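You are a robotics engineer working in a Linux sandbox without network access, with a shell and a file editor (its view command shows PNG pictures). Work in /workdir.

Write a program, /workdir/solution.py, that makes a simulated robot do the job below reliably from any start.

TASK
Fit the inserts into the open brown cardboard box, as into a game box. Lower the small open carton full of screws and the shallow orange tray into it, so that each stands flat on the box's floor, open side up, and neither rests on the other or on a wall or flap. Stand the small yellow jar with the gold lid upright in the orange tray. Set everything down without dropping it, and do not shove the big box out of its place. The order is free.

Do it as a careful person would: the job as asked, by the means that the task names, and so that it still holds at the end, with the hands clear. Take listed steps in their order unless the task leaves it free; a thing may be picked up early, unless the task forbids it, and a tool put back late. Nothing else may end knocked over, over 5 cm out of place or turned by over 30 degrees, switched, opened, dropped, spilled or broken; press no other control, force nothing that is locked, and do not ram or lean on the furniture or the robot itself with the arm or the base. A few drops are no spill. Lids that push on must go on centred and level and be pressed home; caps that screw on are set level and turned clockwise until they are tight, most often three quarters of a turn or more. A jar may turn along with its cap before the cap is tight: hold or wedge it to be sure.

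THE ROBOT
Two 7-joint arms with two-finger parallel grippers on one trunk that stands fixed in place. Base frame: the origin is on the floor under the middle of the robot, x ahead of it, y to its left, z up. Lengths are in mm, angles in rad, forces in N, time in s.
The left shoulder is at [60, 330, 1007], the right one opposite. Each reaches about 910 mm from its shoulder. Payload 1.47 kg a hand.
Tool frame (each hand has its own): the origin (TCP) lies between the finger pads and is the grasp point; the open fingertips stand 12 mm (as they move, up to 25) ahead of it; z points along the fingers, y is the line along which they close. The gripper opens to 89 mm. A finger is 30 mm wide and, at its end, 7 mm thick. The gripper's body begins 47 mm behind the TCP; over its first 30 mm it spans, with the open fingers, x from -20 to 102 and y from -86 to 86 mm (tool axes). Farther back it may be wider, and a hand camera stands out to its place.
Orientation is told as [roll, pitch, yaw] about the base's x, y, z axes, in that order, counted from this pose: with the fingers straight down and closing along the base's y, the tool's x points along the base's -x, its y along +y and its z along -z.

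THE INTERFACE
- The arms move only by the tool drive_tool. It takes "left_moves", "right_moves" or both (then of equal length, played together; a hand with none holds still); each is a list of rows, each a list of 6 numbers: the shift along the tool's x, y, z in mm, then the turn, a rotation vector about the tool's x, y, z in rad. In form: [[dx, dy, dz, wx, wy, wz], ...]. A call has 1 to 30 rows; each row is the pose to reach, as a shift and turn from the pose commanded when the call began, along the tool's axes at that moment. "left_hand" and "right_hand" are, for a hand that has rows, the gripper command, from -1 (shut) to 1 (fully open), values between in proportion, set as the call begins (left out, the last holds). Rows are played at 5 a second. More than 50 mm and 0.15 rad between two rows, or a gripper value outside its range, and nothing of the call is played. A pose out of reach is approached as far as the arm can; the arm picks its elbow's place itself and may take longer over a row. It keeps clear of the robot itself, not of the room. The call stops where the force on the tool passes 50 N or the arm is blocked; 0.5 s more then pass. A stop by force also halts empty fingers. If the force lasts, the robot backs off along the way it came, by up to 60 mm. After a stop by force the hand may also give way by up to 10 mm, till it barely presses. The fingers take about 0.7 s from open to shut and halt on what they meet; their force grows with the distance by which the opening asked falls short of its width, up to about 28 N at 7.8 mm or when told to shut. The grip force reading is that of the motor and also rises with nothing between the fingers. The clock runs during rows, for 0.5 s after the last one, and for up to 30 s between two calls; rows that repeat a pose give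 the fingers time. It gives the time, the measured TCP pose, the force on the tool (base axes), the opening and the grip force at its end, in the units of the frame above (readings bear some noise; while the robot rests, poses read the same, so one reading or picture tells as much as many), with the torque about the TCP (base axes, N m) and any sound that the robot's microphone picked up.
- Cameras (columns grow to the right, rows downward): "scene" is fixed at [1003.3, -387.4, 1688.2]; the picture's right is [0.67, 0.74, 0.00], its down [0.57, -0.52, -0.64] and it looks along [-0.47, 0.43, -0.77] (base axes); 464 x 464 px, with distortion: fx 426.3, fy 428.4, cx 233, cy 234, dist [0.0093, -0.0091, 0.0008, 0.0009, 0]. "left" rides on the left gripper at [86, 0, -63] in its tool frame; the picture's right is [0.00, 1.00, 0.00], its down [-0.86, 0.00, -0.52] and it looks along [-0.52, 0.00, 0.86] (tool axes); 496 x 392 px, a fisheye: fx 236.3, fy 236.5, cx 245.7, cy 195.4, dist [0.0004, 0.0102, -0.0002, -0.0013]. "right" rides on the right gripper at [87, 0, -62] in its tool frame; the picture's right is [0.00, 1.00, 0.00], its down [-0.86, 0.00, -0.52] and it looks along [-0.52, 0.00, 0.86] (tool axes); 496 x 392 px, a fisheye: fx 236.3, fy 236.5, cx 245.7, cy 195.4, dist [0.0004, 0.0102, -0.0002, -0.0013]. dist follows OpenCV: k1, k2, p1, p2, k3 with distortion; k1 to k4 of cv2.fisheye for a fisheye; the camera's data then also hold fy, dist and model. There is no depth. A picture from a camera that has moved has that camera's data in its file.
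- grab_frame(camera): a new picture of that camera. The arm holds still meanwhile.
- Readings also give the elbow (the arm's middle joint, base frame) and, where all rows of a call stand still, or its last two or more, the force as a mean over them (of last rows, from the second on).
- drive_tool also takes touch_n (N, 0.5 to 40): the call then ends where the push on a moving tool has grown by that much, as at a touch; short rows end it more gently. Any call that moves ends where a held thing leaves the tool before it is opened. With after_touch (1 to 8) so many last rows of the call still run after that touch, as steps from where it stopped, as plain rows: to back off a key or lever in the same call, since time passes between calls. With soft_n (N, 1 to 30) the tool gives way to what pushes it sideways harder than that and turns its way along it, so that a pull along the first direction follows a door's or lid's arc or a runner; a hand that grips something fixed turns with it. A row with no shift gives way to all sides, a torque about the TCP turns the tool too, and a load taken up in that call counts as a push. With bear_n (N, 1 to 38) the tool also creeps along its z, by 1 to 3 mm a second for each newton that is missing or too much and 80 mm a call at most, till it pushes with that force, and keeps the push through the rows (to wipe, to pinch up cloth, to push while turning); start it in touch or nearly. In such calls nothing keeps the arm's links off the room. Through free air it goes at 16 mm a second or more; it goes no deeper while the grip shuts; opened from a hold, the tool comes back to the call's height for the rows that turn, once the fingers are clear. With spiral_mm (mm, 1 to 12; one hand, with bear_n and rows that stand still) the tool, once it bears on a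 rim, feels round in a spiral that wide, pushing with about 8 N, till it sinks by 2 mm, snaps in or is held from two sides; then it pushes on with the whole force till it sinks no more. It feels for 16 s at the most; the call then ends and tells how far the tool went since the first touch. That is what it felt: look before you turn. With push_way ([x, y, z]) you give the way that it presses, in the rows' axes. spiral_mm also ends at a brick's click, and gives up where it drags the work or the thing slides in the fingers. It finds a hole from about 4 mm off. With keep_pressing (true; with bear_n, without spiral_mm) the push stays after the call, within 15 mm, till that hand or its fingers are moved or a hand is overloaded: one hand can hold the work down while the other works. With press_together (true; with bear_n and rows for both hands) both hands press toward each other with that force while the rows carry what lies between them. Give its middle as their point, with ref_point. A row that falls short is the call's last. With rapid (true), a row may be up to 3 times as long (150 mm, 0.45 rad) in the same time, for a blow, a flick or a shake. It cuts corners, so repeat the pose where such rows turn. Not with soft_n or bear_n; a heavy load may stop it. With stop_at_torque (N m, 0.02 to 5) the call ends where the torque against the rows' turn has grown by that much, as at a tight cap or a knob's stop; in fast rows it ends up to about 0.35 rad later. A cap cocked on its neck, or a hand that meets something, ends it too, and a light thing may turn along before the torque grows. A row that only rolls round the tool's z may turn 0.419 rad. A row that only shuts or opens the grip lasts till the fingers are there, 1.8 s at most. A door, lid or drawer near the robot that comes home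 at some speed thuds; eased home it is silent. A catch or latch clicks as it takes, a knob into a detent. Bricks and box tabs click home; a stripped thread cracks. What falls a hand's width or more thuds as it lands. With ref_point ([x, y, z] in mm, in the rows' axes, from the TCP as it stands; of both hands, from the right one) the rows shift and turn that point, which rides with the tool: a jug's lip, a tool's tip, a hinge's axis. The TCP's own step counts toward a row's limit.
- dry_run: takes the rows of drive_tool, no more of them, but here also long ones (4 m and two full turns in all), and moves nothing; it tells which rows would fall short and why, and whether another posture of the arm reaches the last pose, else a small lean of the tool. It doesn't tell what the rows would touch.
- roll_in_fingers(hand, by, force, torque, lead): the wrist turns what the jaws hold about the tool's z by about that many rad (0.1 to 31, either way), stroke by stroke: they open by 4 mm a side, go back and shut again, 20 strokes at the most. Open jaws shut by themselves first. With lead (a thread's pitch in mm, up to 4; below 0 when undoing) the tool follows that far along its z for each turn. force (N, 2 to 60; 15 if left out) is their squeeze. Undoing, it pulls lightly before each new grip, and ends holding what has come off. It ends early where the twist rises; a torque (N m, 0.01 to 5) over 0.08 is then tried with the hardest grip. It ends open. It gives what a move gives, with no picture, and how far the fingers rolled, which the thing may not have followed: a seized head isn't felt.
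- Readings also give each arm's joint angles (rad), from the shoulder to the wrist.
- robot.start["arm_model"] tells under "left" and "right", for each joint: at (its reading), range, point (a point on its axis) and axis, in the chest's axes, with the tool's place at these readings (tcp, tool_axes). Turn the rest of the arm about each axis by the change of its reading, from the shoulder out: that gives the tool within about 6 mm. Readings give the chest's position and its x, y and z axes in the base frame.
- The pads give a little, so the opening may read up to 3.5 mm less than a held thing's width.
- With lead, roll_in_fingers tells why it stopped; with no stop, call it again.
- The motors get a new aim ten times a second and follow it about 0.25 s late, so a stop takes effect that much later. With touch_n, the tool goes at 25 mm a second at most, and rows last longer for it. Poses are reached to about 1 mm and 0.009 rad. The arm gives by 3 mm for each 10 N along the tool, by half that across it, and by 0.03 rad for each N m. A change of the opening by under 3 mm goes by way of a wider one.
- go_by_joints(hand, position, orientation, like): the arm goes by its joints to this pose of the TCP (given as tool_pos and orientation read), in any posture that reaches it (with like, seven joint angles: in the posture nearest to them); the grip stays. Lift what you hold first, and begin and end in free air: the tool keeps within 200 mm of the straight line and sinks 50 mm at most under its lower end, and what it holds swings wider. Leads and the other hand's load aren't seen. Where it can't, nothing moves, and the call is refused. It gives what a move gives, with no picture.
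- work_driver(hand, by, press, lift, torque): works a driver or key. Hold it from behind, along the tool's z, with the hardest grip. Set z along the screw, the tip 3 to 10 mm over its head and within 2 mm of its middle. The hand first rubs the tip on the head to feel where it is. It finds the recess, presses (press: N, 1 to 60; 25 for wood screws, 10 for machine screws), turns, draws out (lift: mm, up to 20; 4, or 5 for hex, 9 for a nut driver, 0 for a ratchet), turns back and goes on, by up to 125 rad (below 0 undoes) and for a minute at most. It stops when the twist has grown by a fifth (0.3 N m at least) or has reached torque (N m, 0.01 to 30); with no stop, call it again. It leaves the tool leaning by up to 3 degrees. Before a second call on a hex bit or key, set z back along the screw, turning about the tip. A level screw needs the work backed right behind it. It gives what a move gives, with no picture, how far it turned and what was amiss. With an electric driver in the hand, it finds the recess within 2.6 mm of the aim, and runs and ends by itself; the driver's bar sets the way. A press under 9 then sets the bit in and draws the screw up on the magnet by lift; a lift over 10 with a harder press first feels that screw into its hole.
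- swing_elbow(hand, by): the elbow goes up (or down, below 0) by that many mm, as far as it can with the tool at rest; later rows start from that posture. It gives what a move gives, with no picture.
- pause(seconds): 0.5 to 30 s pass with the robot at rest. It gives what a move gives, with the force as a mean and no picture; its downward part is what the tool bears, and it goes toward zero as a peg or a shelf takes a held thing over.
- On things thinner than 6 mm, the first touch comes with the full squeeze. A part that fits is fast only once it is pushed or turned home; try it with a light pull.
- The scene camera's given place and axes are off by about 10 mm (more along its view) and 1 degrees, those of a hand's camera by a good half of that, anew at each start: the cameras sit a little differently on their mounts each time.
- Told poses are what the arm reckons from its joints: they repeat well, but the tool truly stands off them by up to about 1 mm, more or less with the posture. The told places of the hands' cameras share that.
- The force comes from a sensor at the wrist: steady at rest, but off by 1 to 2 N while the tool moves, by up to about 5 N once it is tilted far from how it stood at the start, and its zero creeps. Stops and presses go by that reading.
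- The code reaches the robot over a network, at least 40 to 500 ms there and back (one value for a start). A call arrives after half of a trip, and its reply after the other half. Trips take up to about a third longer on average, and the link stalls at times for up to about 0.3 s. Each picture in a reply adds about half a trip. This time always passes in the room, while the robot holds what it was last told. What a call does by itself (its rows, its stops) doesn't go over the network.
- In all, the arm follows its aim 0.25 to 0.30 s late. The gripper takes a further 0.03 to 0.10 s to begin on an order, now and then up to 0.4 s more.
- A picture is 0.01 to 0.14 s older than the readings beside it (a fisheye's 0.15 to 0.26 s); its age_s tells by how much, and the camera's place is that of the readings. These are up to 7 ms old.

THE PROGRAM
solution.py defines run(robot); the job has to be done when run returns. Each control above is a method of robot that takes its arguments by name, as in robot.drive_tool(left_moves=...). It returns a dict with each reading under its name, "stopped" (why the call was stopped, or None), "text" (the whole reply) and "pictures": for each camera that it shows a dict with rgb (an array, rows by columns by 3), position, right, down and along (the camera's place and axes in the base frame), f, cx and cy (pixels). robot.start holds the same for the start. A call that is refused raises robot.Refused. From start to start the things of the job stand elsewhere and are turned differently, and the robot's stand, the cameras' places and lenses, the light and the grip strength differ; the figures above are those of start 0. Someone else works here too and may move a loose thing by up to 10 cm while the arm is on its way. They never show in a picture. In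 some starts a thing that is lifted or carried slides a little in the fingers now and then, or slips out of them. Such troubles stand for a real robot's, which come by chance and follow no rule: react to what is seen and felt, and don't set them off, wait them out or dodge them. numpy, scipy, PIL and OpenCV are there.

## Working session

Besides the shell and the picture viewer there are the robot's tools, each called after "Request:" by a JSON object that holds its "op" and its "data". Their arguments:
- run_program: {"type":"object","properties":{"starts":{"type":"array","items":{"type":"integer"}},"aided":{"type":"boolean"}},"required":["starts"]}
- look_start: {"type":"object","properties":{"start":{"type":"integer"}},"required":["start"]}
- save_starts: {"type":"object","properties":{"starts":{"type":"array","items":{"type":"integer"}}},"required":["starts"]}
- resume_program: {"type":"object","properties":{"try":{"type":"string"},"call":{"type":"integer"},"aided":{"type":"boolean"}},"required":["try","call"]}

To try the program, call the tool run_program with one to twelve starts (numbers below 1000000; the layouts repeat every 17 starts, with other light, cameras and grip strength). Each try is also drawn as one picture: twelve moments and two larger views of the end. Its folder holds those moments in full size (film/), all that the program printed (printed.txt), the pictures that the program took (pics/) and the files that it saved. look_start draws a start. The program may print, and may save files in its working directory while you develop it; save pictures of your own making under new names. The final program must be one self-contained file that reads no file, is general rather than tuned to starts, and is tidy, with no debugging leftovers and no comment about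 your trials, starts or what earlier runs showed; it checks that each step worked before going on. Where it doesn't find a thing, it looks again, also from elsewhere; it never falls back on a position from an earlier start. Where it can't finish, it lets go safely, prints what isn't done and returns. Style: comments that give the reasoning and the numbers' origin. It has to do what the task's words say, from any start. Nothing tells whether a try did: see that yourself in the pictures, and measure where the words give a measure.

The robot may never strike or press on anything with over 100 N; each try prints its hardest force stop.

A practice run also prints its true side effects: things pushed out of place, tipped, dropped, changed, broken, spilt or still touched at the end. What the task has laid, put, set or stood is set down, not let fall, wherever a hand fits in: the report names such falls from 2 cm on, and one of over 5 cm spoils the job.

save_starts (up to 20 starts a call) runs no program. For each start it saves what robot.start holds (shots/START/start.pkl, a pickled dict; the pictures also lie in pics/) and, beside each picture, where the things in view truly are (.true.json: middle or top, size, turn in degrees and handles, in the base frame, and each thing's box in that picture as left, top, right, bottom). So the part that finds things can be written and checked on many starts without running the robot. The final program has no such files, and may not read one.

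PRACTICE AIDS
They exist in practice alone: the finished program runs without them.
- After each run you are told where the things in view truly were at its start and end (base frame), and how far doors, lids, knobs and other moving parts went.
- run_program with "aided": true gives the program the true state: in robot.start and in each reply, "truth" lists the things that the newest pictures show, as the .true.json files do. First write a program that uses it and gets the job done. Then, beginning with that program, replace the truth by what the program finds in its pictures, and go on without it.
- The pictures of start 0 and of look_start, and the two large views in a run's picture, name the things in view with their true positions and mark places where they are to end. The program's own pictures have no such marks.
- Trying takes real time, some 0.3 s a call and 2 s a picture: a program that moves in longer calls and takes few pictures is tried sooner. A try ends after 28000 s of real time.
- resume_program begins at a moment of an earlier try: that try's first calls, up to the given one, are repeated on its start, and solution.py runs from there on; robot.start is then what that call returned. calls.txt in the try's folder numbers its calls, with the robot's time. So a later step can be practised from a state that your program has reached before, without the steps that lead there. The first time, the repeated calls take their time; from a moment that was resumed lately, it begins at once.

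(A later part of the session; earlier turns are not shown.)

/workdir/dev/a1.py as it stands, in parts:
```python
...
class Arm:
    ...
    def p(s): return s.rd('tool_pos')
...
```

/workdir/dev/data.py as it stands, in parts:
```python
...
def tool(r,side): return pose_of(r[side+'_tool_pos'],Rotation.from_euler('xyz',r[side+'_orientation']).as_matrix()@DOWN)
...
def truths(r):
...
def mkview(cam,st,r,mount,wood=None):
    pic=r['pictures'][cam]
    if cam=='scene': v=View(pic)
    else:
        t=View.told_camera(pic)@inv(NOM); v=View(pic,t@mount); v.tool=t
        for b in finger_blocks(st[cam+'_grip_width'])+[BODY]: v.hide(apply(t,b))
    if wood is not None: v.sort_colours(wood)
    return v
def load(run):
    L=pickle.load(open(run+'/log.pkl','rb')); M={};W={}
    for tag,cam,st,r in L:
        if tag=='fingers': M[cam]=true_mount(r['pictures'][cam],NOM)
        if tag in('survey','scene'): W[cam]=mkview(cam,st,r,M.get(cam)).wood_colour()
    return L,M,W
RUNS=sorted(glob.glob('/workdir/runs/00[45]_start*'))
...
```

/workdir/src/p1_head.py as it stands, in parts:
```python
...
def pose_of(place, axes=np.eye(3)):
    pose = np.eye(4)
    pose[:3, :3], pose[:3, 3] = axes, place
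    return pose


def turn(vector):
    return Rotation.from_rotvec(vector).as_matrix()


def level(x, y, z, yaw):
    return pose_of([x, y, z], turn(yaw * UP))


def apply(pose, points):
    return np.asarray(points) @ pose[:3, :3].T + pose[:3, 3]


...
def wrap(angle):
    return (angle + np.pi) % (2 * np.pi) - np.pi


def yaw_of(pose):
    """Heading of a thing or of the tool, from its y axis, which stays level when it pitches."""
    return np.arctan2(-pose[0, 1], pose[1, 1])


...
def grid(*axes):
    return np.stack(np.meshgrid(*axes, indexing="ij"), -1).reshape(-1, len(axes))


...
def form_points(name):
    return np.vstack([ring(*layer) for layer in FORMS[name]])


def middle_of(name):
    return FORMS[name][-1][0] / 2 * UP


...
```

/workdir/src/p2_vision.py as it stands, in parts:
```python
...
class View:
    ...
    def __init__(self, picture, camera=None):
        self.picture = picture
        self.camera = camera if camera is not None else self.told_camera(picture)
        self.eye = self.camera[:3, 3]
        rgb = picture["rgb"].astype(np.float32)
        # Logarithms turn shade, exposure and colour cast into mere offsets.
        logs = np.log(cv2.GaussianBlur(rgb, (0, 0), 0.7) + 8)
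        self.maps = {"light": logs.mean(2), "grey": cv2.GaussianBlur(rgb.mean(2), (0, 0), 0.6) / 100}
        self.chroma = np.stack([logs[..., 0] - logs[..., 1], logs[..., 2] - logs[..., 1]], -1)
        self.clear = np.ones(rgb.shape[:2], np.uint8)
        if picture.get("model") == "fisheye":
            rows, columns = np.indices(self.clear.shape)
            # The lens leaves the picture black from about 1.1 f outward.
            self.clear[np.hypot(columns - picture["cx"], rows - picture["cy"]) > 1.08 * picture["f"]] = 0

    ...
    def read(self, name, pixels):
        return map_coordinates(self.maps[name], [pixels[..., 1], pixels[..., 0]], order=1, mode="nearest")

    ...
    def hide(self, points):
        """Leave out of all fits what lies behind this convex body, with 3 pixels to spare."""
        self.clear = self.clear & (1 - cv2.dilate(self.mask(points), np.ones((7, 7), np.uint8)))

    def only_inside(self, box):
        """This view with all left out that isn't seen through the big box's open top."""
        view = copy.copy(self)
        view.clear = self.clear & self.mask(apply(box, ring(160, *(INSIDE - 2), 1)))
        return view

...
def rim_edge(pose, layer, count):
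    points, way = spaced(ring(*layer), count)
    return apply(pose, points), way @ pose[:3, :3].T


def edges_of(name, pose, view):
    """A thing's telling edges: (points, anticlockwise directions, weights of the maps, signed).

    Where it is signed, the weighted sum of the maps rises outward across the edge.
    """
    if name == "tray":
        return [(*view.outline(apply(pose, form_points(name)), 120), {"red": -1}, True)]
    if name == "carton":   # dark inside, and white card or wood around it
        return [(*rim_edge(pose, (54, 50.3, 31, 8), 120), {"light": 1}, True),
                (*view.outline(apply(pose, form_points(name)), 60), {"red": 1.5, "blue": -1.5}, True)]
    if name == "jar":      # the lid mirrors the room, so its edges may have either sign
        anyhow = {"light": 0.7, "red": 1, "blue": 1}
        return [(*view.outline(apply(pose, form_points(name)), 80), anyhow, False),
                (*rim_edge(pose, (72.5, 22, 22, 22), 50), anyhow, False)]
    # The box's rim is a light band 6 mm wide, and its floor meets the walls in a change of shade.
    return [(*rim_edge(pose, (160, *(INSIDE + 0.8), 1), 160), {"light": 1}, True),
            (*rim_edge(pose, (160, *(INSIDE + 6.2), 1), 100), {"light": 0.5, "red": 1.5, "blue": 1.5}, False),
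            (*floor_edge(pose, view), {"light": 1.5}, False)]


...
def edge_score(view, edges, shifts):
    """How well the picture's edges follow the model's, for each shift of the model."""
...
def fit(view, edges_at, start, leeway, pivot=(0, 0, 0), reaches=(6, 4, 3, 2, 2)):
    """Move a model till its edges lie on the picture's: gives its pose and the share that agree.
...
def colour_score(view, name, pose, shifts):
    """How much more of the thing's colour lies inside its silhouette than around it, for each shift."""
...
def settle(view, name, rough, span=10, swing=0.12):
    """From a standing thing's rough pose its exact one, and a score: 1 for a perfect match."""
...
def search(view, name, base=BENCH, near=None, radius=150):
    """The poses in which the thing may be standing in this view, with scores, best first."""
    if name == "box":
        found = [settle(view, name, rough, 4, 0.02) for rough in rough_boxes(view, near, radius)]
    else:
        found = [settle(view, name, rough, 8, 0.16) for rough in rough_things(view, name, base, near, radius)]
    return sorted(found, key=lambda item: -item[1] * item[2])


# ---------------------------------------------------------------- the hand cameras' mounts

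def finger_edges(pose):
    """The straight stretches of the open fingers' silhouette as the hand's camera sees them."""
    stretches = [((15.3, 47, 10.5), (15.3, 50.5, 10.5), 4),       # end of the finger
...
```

```bash
cd /workdir && cat dev/a1.py
```

```text
import numpy as np, pickle
from scipy.spatial.transform import Rotation as Rot
DOWN=np.diag([-1.,1,-1]); UP=np.array([0,0,1.])
def Rz(a): return Rot.from_euler('z',a).as_matrix()
def wrap(a): return (a+np.pi)%(2*np.pi)-np.pi
def xy(a): return np.array([np.cos(a),np.sin(a),0.])
LOG=[]
class Lost(Exception): pass
class Arm:
    def __init__(s,robot,side,st):
        s.robot,s.side,s.st=robot,side,st
        s.sh=np.array([60.,330 if side=='left' else -330,1007]); s.hold=False
    def rd(s,k): return np.array(s.st['r'][f'{s.side}_{k}'],float)
    @property
    def p(s): return s.rd('tool_pos')
    @property
    def R(s): return Rot.from_euler('xyz',s.rd('orientation')).as_matrix()@DOWN
    @property
    def yaw(s): y=s.R[:,1]; return np.arctan2(-y[0],y[1])
    def az(s,p): return np.arctan2(p[1]-s.sh[1],p[0]-s.sh[0])
    def rad(s,p): return np.hypot(*(p-s.sh)[:2])
    def lean(s,p):
        for a in np.arange(0,.7,.01):
            c=np.array([s.rad(p)-247*np.sin(a)-76*np.cos(a),p[2]-s.sh[2]+247*np.cos(a)-76*np.sin(a)])
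            if np.hypot(*c)<638: break
        return a
    def ori(s,p,yaw): return Rot.from_rotvec(-s.lean(p)*xy(s.az(p)+np.pi/2)).as_matrix()@Rz(yaw)@DOWN
    def play(s,poses,hand=None,**kw):
        for i in range(0,len(poses),30):
            p0,R0=s.p,s.R
            rows=[[*(R0.T@(p-p0)).tolist(),*Rot.from_matrix(R0.T@R).as_rotvec().tolist()] for p,R in poses[i:i+30]]
            a={f'{s.side}_moves':rows}
            if hand is not None: a[f'{s.side}_hand']=float(np.clip(hand/89*2-1,-1,1))
            r=s.robot.drive_tool(**a,**kw); s.st['r']=r
            if r['stopped']:
                if 'as much as' not in r['stopped']: print('STOP',r['time'],r['stopped'],s.p,s.rd('grip_width'))
                break
        if not r['stopped']:
            e=np.linalg.norm(s.p-poses[-1][0]); er=Rot.from_matrix(s.R.T@poses[-1][1]).magnitude()
            if e>4 or er>.03: print('SHORT',s.side,poses[-1][0].round(),round(e),round(er,2),s.rd('joint angles'))
        s.st['elb']=min(s.st.get('elb',1e9),s.rd('elbow')[2])
        if s.hold and s.rd('grip_width')<s.hold-2: raise Lost()
        return r['stopped']
    def go(s,p,yaw=None,step=40,hand=None,**kw):
        p=np.array(p,float);p0,y0=s.p,s.yaw
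        if yaw is None: yaw=y0
        a0,a1=s.az(p0),s.az(p)
        r0=(y0-a0)%(2*np.pi); r1=(yaw-a1)%(2*np.pi)
        q=s.rd('joint angles')[6]*(1 if s.side=='left' else -1)+np.pi
        r0=q+wrap(r0-q)
        if abs(wrap(yaw-y0))<.1: r1=r0+wrap(r1-r0)
        dy=r1-r0+a1-a0
        n=int(max(np.linalg.norm(p-p0)/step*1.1,abs(dy)/0.12))+2
        t=np.arange(1,n+2).clip(0,n)/n
        poses=[]
        for k in t:
            c=s.sh+xy(a0+(a1-a0)*k)*(s.rad(p0)+(s.rad(p)-s.rad(p0))*k); c[2]=p0[2]+(p[2]-p0[2])*k
            poses.append((c,s.ori(c,y0+dy*k)))
        return s.play(poses,hand,**kw)
    def grip(s,w,n=4):
        s.hold=False; s.play([(s.p,s.R)]*n,w)
        if w==0: s.hold=float(s.rd('grip_width'))
    def snap(s,tag,cam=None):
        cam=cam or s.side
        r=s.robot.grab_frame(camera=cam)
        LOG.append((tag,cam,dict(s.st['r'],pictures=None,truth=None),r))
        T=truth(r)
        for n,x in T.items():
            o=s.st['T'].get(n)
            if o is not None and not s.hold and np.linalg.norm(o[0]-x[0])>8 and 'done' not in tag: print('MOVED',n,tag,s.st['r']['time'],o[0],x[0],round(np.degrees(x[1]-o[1])),'hand',s.p)
        s.st['T'].update(T)
        return s.st['T']
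NAMES={'box of wood screws':'carton','orange sponge dish':'tray','small wax jar':'jar','open cardboard box':'box'}
def truth(r):
    T={}
    for x in r['truth']:
        if x['name'] in NAMES and 'centre' in x and 'yaw' in x:
            c=np.array(x['centre']); a=np.radians(x['yaw'])
            if x['name']=='open cardboard box': c=c+Rz(a)@[-2.3,2.8,0]*(1 if np.sin(a)>0 else 1)*0+np.array([-3,-2,0])*np.sign(np.sin(a))
            T[NAMES[x['name']]]=(c,a,x.get('tilt'))
    return T
def boxd(T,p):
    q=Rz(T['box'][1]).T@(p-T['box'][0]); return np.hypot(max(abs(q[0])-144,0),max(abs(q[1])-114,0))
def job(A,name):
    T=A.st['T']; c=T[name][0]
    A.go([*A.p[:2],max(1080,A.p[2])])
    def plan():
        c,a,_=T[name]; C=[]
        for k in ((0,np.pi) if name!='jar' else np.arange(0,6.2,.5)):
            y=(a if name!='jar' else 0)+k; R=Rz(y)@DOWN
            g=c-R@({'tray':[9,41,0],'carton':[2.5,0,0],'jar':[0,0,0]}[name]); g[2]={'tray':881,'carton':888,'jar':908}[name]
            rel=abs(wrap(y-A.az(g)))
            cl=min(boxd(T,g+R@q) for q in ([108,0,0],[-54,0,0],[0,60,0],[0,-60,0]))
            C.append((min(cl,30)+3*rel-100*(rel<.4),g,y))
        return max(C,key=lambda x:x[0])[1:]
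    g,y=plan(); A.go([*g[:2],1080],y,hand=89); A.snap(name+' look'); 
    for i in range(3):
        g,y=plan()
        if np.hypot(*(A.p-g)[:2])>20 or abs(wrap(y-A.yaw))>.2: A.go([*A.p[:2],1080]); A.go([*g[:2],1080],y)
        A.go(g+70*UP,y,hand={'tray':30,'carton':89,'jar':70}[name]); A.snap(name+' hover')
        if np.linalg.norm(plan()[0]-g)<4: break
    if A.go(g,y,step=10,touch_n=3): print('touch on pick',A.p,g)
    A.grip(0); w=A.hold; A.go(g+20*UP,step=8); A.snap(name+' lifted')
    def rel(tag):
        c,a,t=T[name]
        if t>2 or np.linalg.norm(A.R.T@(c-A.p)-{'tray':[9,41,19.5],'carton':[2.5,0,12.5],'jar':[0,0,23]}[name])>2.5: print(name,tag,'in hand',(A.R.T@(c-A.p)).round(1),'tilt',t,'w',A.rd('grip_width'),A.rd('gripper_force'),'F',A.rd('wrist_force'),'t',A.st['r']['time'])
    rel('lifted')
    A.go([*g[:2],1080],step=25)
    b,a,_=T['box']; a=np.pi/2+wrap(2*(a-np.pi/2))/2; u=xy(a); v=xy(a-np.pi/2)
    s={'tray':b-21*u-27*v,'carton':b+29*u-27*v,'jar':b-54*u}[name]; y=a+np.pi/2 if name!='jar' else a+np.pi
    A.go([*s[:2],1080],y,step=25); A.snap(name+' over'); rel('over')
    A.go([*s[:2],1000],y,step=15);  A.snap(name+' mid'); rel('mid')
    st=A.go([*s[:2],g[2]-5],y,step=10,touch_n=3)
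    A.snap(name+' down'); rel('down')
    A.grip({'tray':16,'carton':79,'jar':55}[name]); A.go([*s[:2],1080],step=20); A.go([*(b-0*v)[:2],1120],hand=89); A.snap(name+' done')
    c,a2,t=T[name]; print(name,'placed',round((c-b)@u),round((c-b)@v),c[2],t,round(np.linalg.norm(T['box'][0]-b)),A.st['elb'])
def run(robot):
    st={'r':robot.start,'T':truth(robot.start)}
    L,R=Arm(robot,'left',st),Arm(robot,'right',st)
    try:
        for A,s in ((L,1),(R,-1)):
            A.go([*A.p[:2],1200]); A.snap('fingers')
            A.go([480,s*330,1220],np.pi-s*.9*0+s*np.pi/2,hand=0); A.snap('survey')
        L.snap('scene','scene')
        for A,name in ((R,'tray'),(L,'carton'),(R,'jar')):
            for k in range(3):
                try: job(A,name); break
                except Lost:
                    A.hold=False; print('LOST',name,A.p,st['r']['time']); A.snap('lost done'); A.go([*A.p[:2],1150],hand=89); A.snap('lost done'); A.snap('lost done','scene'); print(st['T'][name])
                    if st['T'][name][2]>10 or boxd(st['T'],st['T'][name][0])<1: break
            A.go([*A.p[:2],1150]); A.go([400,A.sh[1]*1.2,1150],A.az(np.array([400,A.sh[1]*1.2,0]))+np.pi)
    finally:
        pickle.dump(LOG,open('log.pkl','wb'))
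```

```bash
cd /workdir && cat dev/data.py dev/ev.py dev/show.py dev/mlog.py
```

```text
import pickle,glob,sys,os
for f in ('p1_head','p2_vision'): exec(open(f'/workdir/src/{f}.py').read())
np.set_printoptions(precision=2,suppress=True,linewidth=170)
NAMES={'box of wood screws':'carton','orange sponge dish':'tray','small wax jar':'jar'}
H={'carton':26,'tray':11,'jar':35}
def tool(r,side): return pose_of(r[side+'_tool_pos'],Rotation.from_euler('xyz',r[side+'_orientation']).as_matrix()@DOWN)
_a=np.arcsin(0.5175); NOM=pose_of([86.25,0,-62.8],np.array([[0,1,0],[-np.cos(_a),0,-np.sin(_a)],[-np.sin(_a),0,np.cos(_a)]]).T)
def truths(r):
    T={}
    for x in r['truth']:
        if x['name'] in NAMES and 'centre' in x and 'yaw' in x:
            n=NAMES[x['name']]; c=x['centre']; T[n]=level(c[0],c[1],c[2]-H[n],np.radians(x['yaw'])); T[n+'_tilt']=x['tilt']
        if x['name']=='open cardboard box' and 'box' not in T:
            a=np.radians(x['yaw']); T['box']=level(*x['centre'][:2],850,a)@pose_of([-2.1,2.8,0])
        if x['name']=='carton': T['box']=level(*x['top'][:2],850,np.radians(x['yaw']))
    return T
def mkview(cam,st,r,mount,wood=None):
    pic=r['pictures'][cam]
    if cam=='scene': v=View(pic)
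    else:
        t=View.told_camera(pic)@inv(NOM); v=View(pic,t@mount); v.tool=t
        for b in finger_blocks(st[cam+'_grip_width'])+[BODY]: v.hide(apply(t,b))
    if wood is not None: v.sort_colours(wood)
    return v
def load(run):
    L=pickle.load(open(run+'/log.pkl','rb')); M={};W={}
    for tag,cam,st,r in L:
        if tag=='fingers': M[cam]=true_mount(r['pictures'][cam],NOM)
        if tag in('survey','scene'): W[cam]=mkview(cam,st,r,M.get(cam)).wood_colour()
    return L,M,W
RUNS=sorted(glob.glob('/workdir/runs/00[45]_start*'))
def draw(v,edges,im=None,k=2,col=(0,255,0)):
    if im is None: im=cv2.resize(v.picture['rgb'][:,:,::-1],None,fx=k,fy=k,interpolation=cv2.INTER_CUBIC)
    for e in edges:
        for u in v.project(e[0]): cv2.circle(im,tuple(((u+.5)*k).astype(int)),1,col,-1)
    return im
exec(open('dev/data.py').read())
import time,collections
from multiprocessing import Pool
cv2.setNumThreads(1)
def one(run):
    L,M,W=load(run); out=[]; last={}
    for i,(tag,cam,st,r) in enumerate(L):
        last.update(truths(r))
    last=truths(L[4][3]); 
    for i in (5,3,1,12,19): last={**truths(L[i][3]),**last}
    for i,(tag,cam,st,r) in enumerate(L):
        T=truths(r); jobs=[]
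        if tag=='survey': jobs=[(n,850,None) for n in (('carton','box') if cam=='left' else ('tray','jar','box'))]; T=last
        elif tag=='scene': jobs=[(n,850,None) for n in FORMS]; T=last
        elif 'look' in tag or 'hover' in tag: n=tag.split()[0]; jobs=[(n,850,T[n][:3,3])]
        elif 'done' in tag: jobs=[('box',850,T['box'][:3,3])]+[(n,T[n][2,3],T[n][:3,3]) for n in('tray','carton','jar') if n in T and T[n][2,3]>853]
        if not jobs: continue
        v=mkview(cam,st,r,M.get(cam),W[cam])
        for n,base,near in jobs:
            if n not in T: continue
            t=time.time(); vv=v.only_inside(T['box']) if base>851 else v
            if n=='tray' and 'jar done' in tag: vv.hide(apply(T['jar'],form_points('jar')))
            F=search(vv,n,base,near); t=time.time()-t
            tol=40 if cam=='scene' else 15
            good=[f for f in F if np.linalg.norm((f[0]-T[n])[:2,3])<tol]; bad=[f for f in F if np.linalg.norm((f[0]-T[n])[:2,3])>=tol]
            g=good[0] if good else None
            out.append(((n,tag if 'done' not in tag else 'done'),run[-7:],i,g and (np.linalg.norm((g[0]-T[n])[:2,3]),0 if n=='jar' else abs(np.degrees(wrap(2*(yaw_of(g[0])-yaw_of(T[n])))/2)),g[1],g[2]),bad[0][1:] if bad else (0,0),t))
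    return out
with Pool(2) as p: O=sum(p.map(one,RUNS),[])
for key in sorted({o[0] for o in O}):
    Z=[o for o in O if o[0]==key]; G=np.array([o[3] for o in Z if o[3]]); B=np.array([o[4] for o in Z])
    print(key,len(G),'/',len(Z),'err med/max',np.median(G[:,0]).round(1),G[:,0].max().round(1),'yaw',G[:,1].max().round(1),'sup',G[:,2].min().round(2),'col',G[:,3].min().round(2),'prod',G[:,2:].prod(1).min().round(2),'| bad',B[B.prod(1).argmax()],'t',round(max(o[5] for o in Z),1),[(o[1][-3:],o[2]) for o in Z if not o[3] or o[3][2]*o[3][3]<o[4][0]*o[4][1]])
exec(open('dev/data.py').read())
ims=[]
for a in sys.argv[1:]:
    s,i,n=a.split(':'); run=[r for r in RUNS if r.endswith('start'+s)][0]; L,M,W=load(run); tag,cam,st,r=L[int(i)]
    v=mkview(cam,st,r,M.get(cam),W[cam]); T=truths(r); base=T[n][2,3] if n in T else 850
    vv=v.only_inside(T['box']) if base>851 else v
    F=search(vv,n,base,T[n][:3,3] if n in T else None); im=None
    if n in T: im=draw(v,edges_of(n,T[n],v),k=1.5,col=(255,0,0))
    if F: im=draw(v,edges_of(n,F[0][0],v),im,k=1.5)
    print(a,[(f[0][:2,3].round(),round(f[1],2),round(f[2],2)) for f in F][:3],T.get(n,np.eye(4))[:2,3])
    c=v.project(apply(T[n],middle_of(n)))*1.5 if n!='box' else None
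    ims.append(cv2.resize(im,(496,392),interpolation=cv2.INTER_AREA) if c is None else cv2.getRectSubPix(im,(496,392),tuple(c)))
while len(ims)%3: ims.append(ims[0]*0)
cv2.imwrite('dev/v.png',np.vstack([np.hstack(ims[i:i+3]) for i in range(0,len(ims),3)]))
import pickle,sys,cv2,numpy as np
L=pickle.load(open(sys.argv[1]+'/log.pkl','rb'))
idx=[int(a) for a in sys.argv[3:]] or range(len(L))
sc=float(sys.argv[2])
ims=[]
for i in idx:
    tag,cam,_,r=L[i]
    im=r['pictures'][cam]['rgb'][:,:,::-1].copy(); im=cv2.resize(im,(int(496*sc),int(392*sc)),interpolation=cv2.INTER_CUBIC)
    cv2.putText(im,f'{i} {tag}',(5,20),0,0.6,(0,255,0),2); ims.append(im)
n=3 if sc<=1 else 2
while len(ims)%n: ims.append(ims[0]*0)
cv2.imwrite('dev/v.png',np.vstack([np.hstack(ims[i:i+n]) for i in range(0,len(ims),n)]))
```

```bash
cd /workdir && python3 dev/mlog.py runs/005_start8 1 1 3 4 5 6 7 8 9 11 12 13 14 && cp dev/v.png dev/v1.png && python3 dev/mlog.py runs/005_start8 1 15 16 18 19 20 21 22 23 25
```

```text
(no output)
```

View /workdir/dev/v1.png

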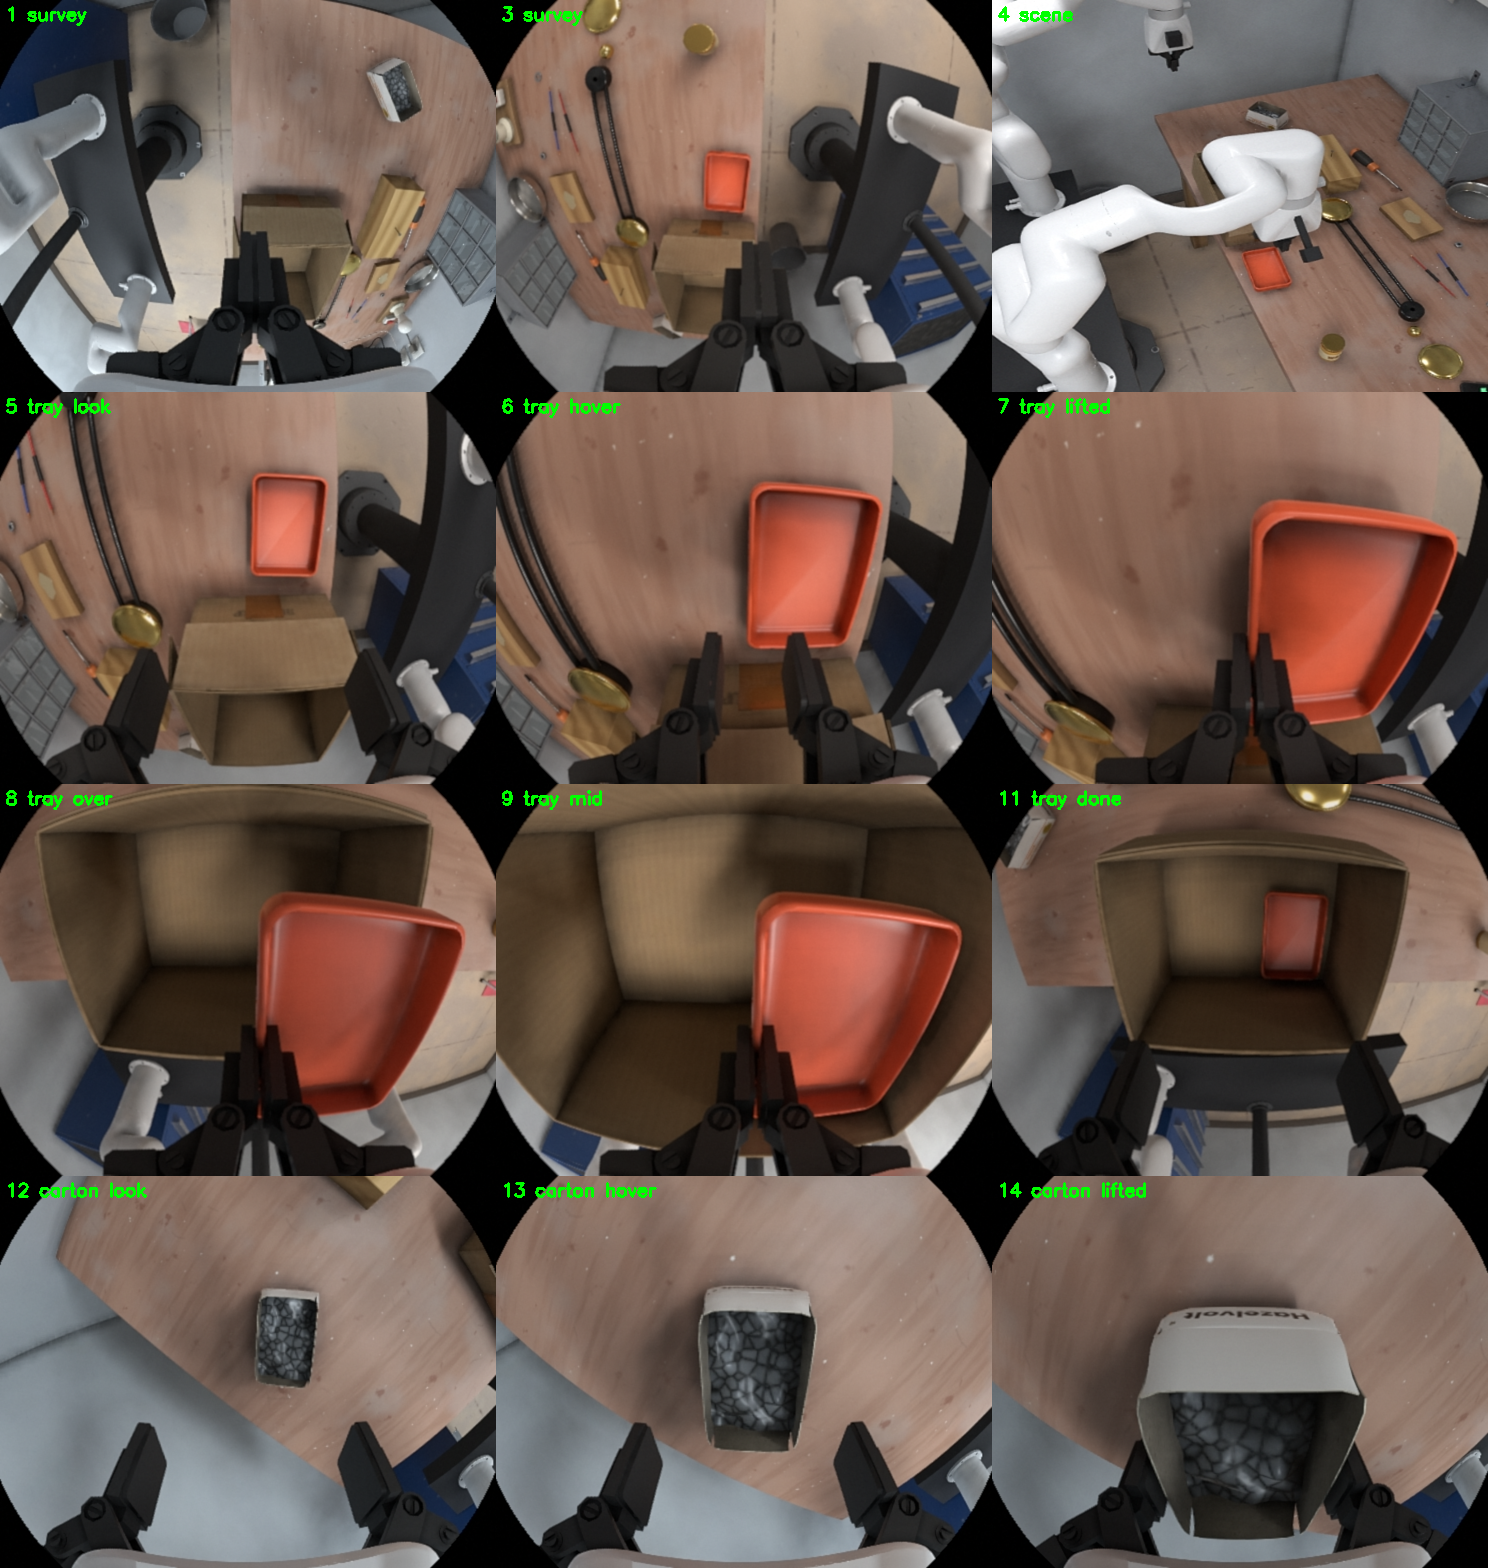

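View /workdir/dev/v.png

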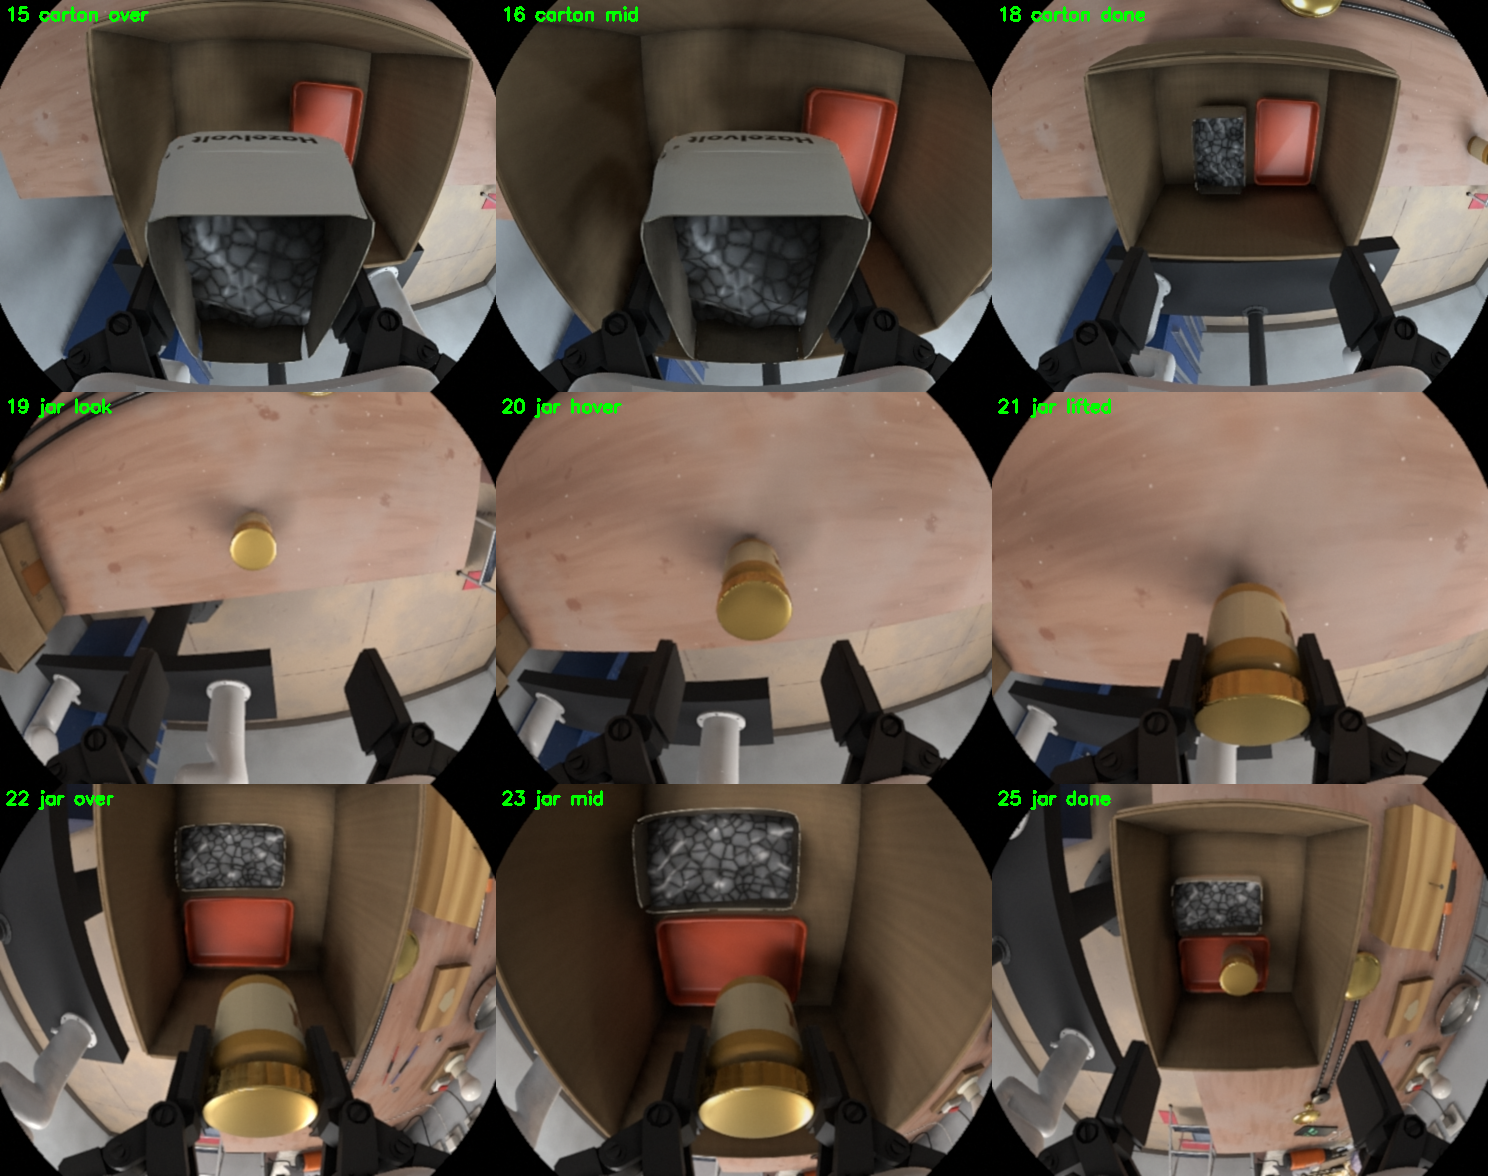

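```bash
cd /workdir && python3 - <<'E'
s=open('src/p2_vision.py').read()
s=s.replace('settle(view, name, rough, 4, 0.02)','settle(view, name, rough, 18, 0.04)')
s=s.replace('settle(view, name, rough, 8, 0.16)','settle(view, name, rough, 24 if name == "jar" else 16, 0.16)')
open('src/p2_vision.py','w').write(s)
E
OMP_NUM_THREADS=1 python3 dev/ev.py
```

```text
('box', 'done') 30 / 30 err med/max 0.9 2.0 yaw 0.7 sup 0.73 col 0.54 prod 0.44 | bad [0.46 0.61] t 2.7 []
('box', 'scene') 8 / 10 err med/max 14.3 37.6 yaw 51.9 sup 0.31 col 0.49 prod 0.16 | bad [0.45 0.54] t 5.7 [('rt2', 4), ('rt8', 4), ('rt9', 4)]
('box', 'survey') 10 / 20 err med/max 1.7 5.3 yaw 0.8 sup 0.66 col 0.58 prod 0.46 | bad [0.79 0.7 ] t 5.5 [('rt1', 3), ('t13', 3), ('t15', 1), ('t15', 3), ('rt4', 3), ('rt5', 1), ('rt5', 3), ('rt6', 3), ('rt8', 1), ('rt8', 3)]
('carton', 'carton hover') 10 / 10 err med/max 1.3 1.8 yaw 0.6 sup 0.58 col 0.68 prod 0.39 | bad [0.36 0.14] t 1.3 []
('carton', 'carton look') 10 / 10 err med/max 1.4 2.7 yaw 0.8 sup 0.6 col 0.78 prod 0.54 | bad [0.31 0.23] t 1.4 []
('carton', 'done') 19 / 20 err med/max 12.3 14.9 yaw 3.1 sup 0.44 col 0.64 prod 0.29 | bad [0.61 0.83] t 0.3 [('rt5', 18)]
('carton', 'scene') 9 / 10 err med/max 19.0 27.1 yaw 2.3 sup 0.63 col 0.24 prod 0.16 | bad [0.46 0.51] t 1.7 [('t15', 4)]
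('carton', 'survey') 10 / 10 err med/max 2.4 4.3 yaw 1.0 sup 0.71 col 0.49 prod 0.35 | bad [0.79 0.42] t 1.7 []
('jar', 'done') 10 / 10 err med/max 1.4 2.4 yaw 0.0 sup 0.69 col 0.65 prod 0.45 | bad [0.33 0.13] t 0.3 []
('jar', 'jar hover') 10 / 10 err med/max 1.2 2.1 yaw 0.0 sup 0.85 col 0.52 prod 0.48 | bad [0. 0.] t 0.1 []
('jar', 'jar look') 10 / 10 err med/max 1.2 1.7 yaw 0.0 sup 0.81 col 0.19 prod 0.18 | bad [0 0] t 0.1 []
('jar', 'scene') 9 / 10 err med/max 9.6 28.5 yaw 0.0 sup 0.6 col 0.33 prod 0.21 | bad [1.  0.3] t 0.6 [('rt1', 4)]
('jar', 'survey') 10 / 10 err med/max 1.4 2.2 yaw 0.0 sup 0.72 col 0.5 prod 0.44 | bad [0.58 0.43] t 0.6 []
('tray', 'done') 24 / 24 err med/max 2.2 4.4 yaw 5.0 sup 0.71 col 0.73 prod 0.54 | bad [0.53 0.55] t 0.4 []
('tray', 'scene') 9 / 10 err med/max 12.2 38.3 yaw 2.5 sup 0.6 col 0.59 prod 0.35 | bad [0.53 0.3 ] t 0.5 [('rt3', 4)]
('tray', 'survey') 10 / 10 err med/max 1.7 3.4 yaw 0.7 sup 0.94 col 0.9 prod 0.85 | bad [0.21 0.11] t 0.5 []
('tray', 'tray hover') 10 / 10 err med/max 1.4 3.3 yaw 0.8 sup 0.84 col 0.92 prod 0.79 | bad [0.22 0.15] t 0.4 []
('tray', 'tray look') 10 / 10 err med/max 2.1 3.6 yaw 0.8 sup 0.92 col 0.92 prod 0.87 | bad [0 0] t 0.2 []
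```

```bash
cd /workdir && OMP_NUM_THREADS=1 python3 dev/show.py 8:18:carton 8:25:carton 5:18:carton 2:18:carton 2:25:carton 4:25:carton
```

```text
8:18:carton [(array([521.,  60.]), 0.72, np.float64(0.84))] [535.  61.]
8:25:carton [(array([522.,  59.]), 0.44, np.float64(0.64))] [535.  61.]
5:18:carton [(array([560.,  79.]), 0.61, np.float64(0.83))] [576.  81.]
2:18:carton [(array([265.,  79.]), 0.64, np.float64(0.84))] [277.  79.]
2:25:carton [(array([263.,  79.]), 0.46, np.float64(0.68))] [277.  79.]
4:25:carton [(array([563., 128.]), 0.55, np.float64(0.68))] [577. 129.]
```

View /workdir/dev/v.png

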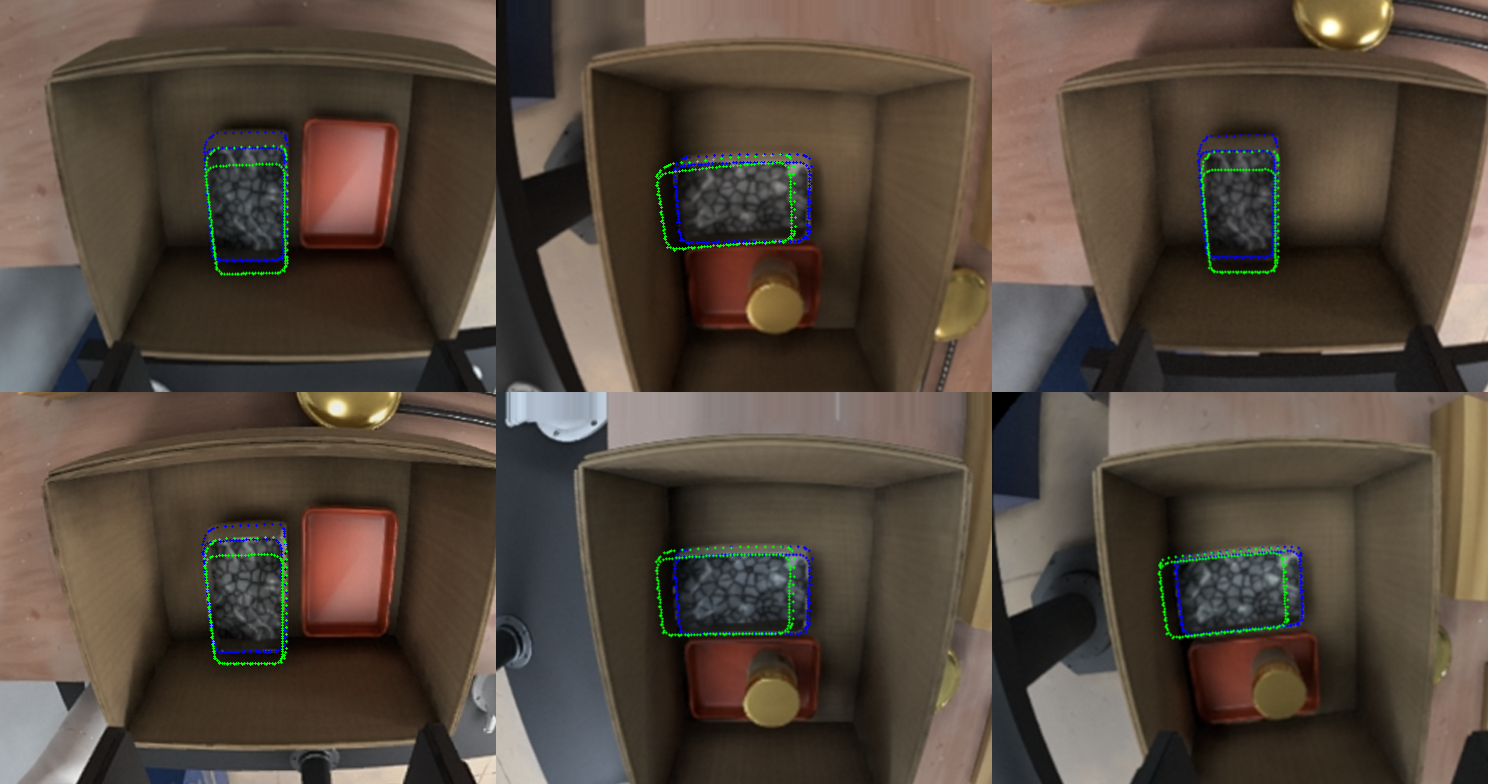

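```bash
cd /workdir && python3 - <<'E'
s=open('src/p2_vision.py').read()
s=s.replace('''    if name == "carton":   # dark inside''','''    if name == "carton" and view.in_box:   # its white walls take on the box's brown; the grey screws don't
        return [(*rim_edge(pose, (54, 51.5, 32, 8), 120), {"red": 1.5, "blue": -1.5}, True)]
    if name == "carton":   # dark inside''')
s=s.replace('''        self.eye = self.camera[:3, 3]
''','''        self.eye = self.camera[:3, 3]
        self.in_box = False
''')
s=s.replace('''        view = copy.copy(self)
''','''        view = copy.copy(self)
        view.in_box = True
''')
open('src/p2_vision.py','w').write(s)
E
cat > dev/t.py <<'E'
exec(open('dev/data.py').read())
for run in RUNS:
    L,M,W=load(run); o=[]
    for i,(tag,cam,st,r) in enumerate(L):
        T=truths(r)
        if tag in('carton done','jar done','jar over') and 'carton' in T:
            v=mkview(cam,st,r,M.get(cam),W[cam]).only_inside(T['box'])
            if 'jar' in T: v.hide(apply(T['jar'],form_points('jar')))
            F=search(v,'carton',T['carton'][2,3],T['carton'][:3,3])
            d=inv(T['box'])@F[0][0]-inv(T['box'])@T['carton']
            o.append((d[:2,3].round(1).tolist(),round(np.degrees(wrap(2*(yaw_of(F[0][0])-yaw_of(T['carton'])))/2),1).item(),round(F[0][1],2)))
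    print(run[-7:],o)
E
OMP_NUM_THREADS=1 python3 dev/t.py
```

```text
_start1 [([1.3, -1.1], 0.2, 0.93), ([1.6, 0.7], 0.2, 0.86), ([-0.8, 0.6], 0.4, 0.85)]
_start3 [([-2.0, 0.2], 0.2, 0.92), ([-1.9, 1.1], 1.1, 0.88), ([-0.6, 1.7], -0.1, 0.86)]
start13 [([-2.0, -0.6], -0.2, 0.97), ([-0.7, -0.9], 1.3, 0.73), ([0.9, 0.1], 0.3, 0.84)]
start15 [([-2.2, -0.6], -0.8, 0.87), ([-0.5, 0.5], 0.3, 1.0), ([0.6, 0.3], 0.1, 0.92)]
_start2 [([-0.4, 0.1], -0.0, 0.88), ([1.1, -1.9], 0.7, 0.82), ([0.9, -2.0], 0.1, 0.97)]
_start4 [([1.6, -1.3], 2.9, 0.65), ([1.2, -2.1], 0.9, 0.95), ([2.9, -1.3], 0.8, 0.88)]
_start5 [([2.0, -3.5], 0.2, 0.79), ([-0.1, -2.6], 0.4, 0.9), ([0.8, -2.3], 0.5, 0.91)]
_start6 [([0.3, -1.4], 0.6, 0.92), ([-3.4, 0.2], 3.7, 0.81), ([-0.7, -1.2], -0.3, 0.82)]
_start8 [([-1.1, 0.9], -0.6, 0.82), ([-0.6, 0.3], 0.8, 0.88), ([-0.4, 0.1], -0.4, 0.88)]
_start9 [([-2.1, 0.0], 0.1, 0.87), ([-2.1, 0.1], -0.1, 0.93), ([-0.7, 0.3], -0.4, 0.87)]
```

```bash
cd /workdir && python3 - <<'E'
s=open('src/p2_vision.py').read()
s=s.replace('''

# ---------------------------------------------------------------- the hand cameras' mounts
''','''

def settle_held(view, name, expected, tool):
    """The pose of a thing between the fingers, and the share of its edges that agree.

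    The pads fix it along the tool's y; between them it can slide, and swing about that axis.
    """
    shifts = grid(np.arange(-21, 21.1, 1.5), [0], np.arange(-9, 27.1, 1.5)) @ tool[:3, :3].T
    poses = [tool @ pose_of([0, 0, 0], turn([0, pitch, 0])) @ inv(tool) @ expected
             for pitch in np.linspace(-0.4, 0.4, 21)]
    scores = np.array([edge_score(view, edges_of(name, pose, view), shifts) for pose in poses])
    which, where = np.unravel_index(scores.argmax(), scores.shape)
    # The model is fitted in the tool's axes, whichever way the thing's own lie.
    in_tool = inv(tool) @ pose_of(shifts[where]) @ poses[which]
    moved, support = fit(view, lambda moved: edges_of(name, moved @ in_tool, view), tool,
                         [3, 1, 3, 0.01, 0.04, 0.01], reaches=(6, 4, 3, 3))
    return moved @ in_tool, support


# ---------------------------------------------------------------- the hand cameras' mounts
''')
open('src/p2_vision.py','w').write(s)
E
cat > dev/t.py <<'E'
exec(open('dev/data.py').read())
import time
from multiprocessing import Pool
cv2.setNumThreads(1)
def one(run):
    L,M,W=load(run); o=[]; rng=np.random.default_rng(0)
    for i,(tag,cam,st,r) in enumerate(L):
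        T=truths(r); n=tag.split()[0]
        if tag.split()[-1] in('lifted','over') and n in T and T[n+'_tilt']<1 and T[n][2,3]>860:
            v=mkview(cam,st,r,M.get(cam),W[cam]); tl=v.tool
            pert=tl@pose_of([rng.uniform(-10,10),0,rng.uniform(-15,0)],turn([0,rng.uniform(-.25,.25),0]))@inv(tl)
            t=time.time(); p,s=settle_held(v,n,pert@T[n],tl); t=time.time()-t
            d=tl[:3,:3].T@(apply(p,middle_of(n))-apply(T[n],middle_of(n)))
            rv=tl[:3,:3].T@Rotation.from_matrix(p[:3,:3]@T[n][:3,:3].T).as_rotvec()
            o.append((n,run[-7:],i,np.r_[d,np.degrees(rv),s,colour_score(v,n,p,np.zeros((1,3)))[0],t]))
            if 'over' in tag and 'box' in T:
                v.hide(apply(p,form_points(n)))
                b,s,c=settle(v,'box',T['box']@level(6,-7,0,.03),18,.06)
                o.append(('box '+n,run[-7:],i,np.r_[(b-T['box'])[:3,3],0,0,np.degrees(wrap(yaw_of(b)-yaw_of(T['box']))),s,c,0]))
    return o
with Pool(2) as p: O=sum(p.map(one,RUNS),[])
for n in sorted({o[0] for o in O}):
    Z=np.array([o[3] for o in O if o[0]==n]); print(n,len(Z)); print(' med',np.median(Z,0)); print(' min',Z.min(0)); print(' max',Z.max(0))
E
OMP_NUM_THREADS=1 python3 dev/t.py
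```

```text
box carton 9
 med [ 0.81  0.09  0.    0.    0.   -0.02  0.87  0.62  0.  ]
 min [-0.02 -1.18  0.    0.    0.   -0.32  0.84  0.53  0.  ]
 max [4.4  1.01 0.   0.   0.   0.27 0.92 0.68 0.  ]
box jar 5
 med [-0.62  1.44  0.    0.    0.    0.1   0.87  0.45  0.  ]
 min [ -0.76 -21.44   0.     0.     0.    -0.45   0.79   0.43   0.  ]
 max [1.31 3.17 0.   0.   0.   0.31 0.88 0.59 0.  ]
box tray 5
 med [ 0.47 -0.76  0.    0.    0.    0.01  0.9   0.8   0.  ]
 min [-0.41 -1.3   0.    0.    0.   -0.16  0.88  0.77  0.  ]
 max [0.97 0.01 0.   0.   0.   0.3  0.94 0.83 0.  ]
carton 15
 med [-0.72 -0.1   0.02 -0.01  0.76 -0.09  0.62  0.47  0.78]
 min [-18.48  -1.58  -1.96  -0.87  -1.17  -1.6    0.42   0.35   0.52]
 max [ 2.44  1.6  20.08  0.36  7.04  0.37  0.7   0.66  0.86]
jar 11
 med [ 0.39  0.52  0.64  0.35 -0.36 -0.03  0.82  0.54  0.91]
 min [-23.75  -0.68 -11.76  -0.54  -1.02  -0.38   0.47   0.34   0.58]
 max [ 2.3   1.01  8.67  1.28 24.9   0.1   0.93  0.66  1.02]
tray 10
 med [ 0.89 -0.67  0.03  0.21 -0.09 -0.06  0.81  0.98  0.32]
 min [-1.6  -1.51 -2.61 -0.03 -2.08 -0.34  0.7   0.69  0.28]
 max [2.23 1.17 0.83 0.3  0.79 0.29 0.91 1.   0.46]
```

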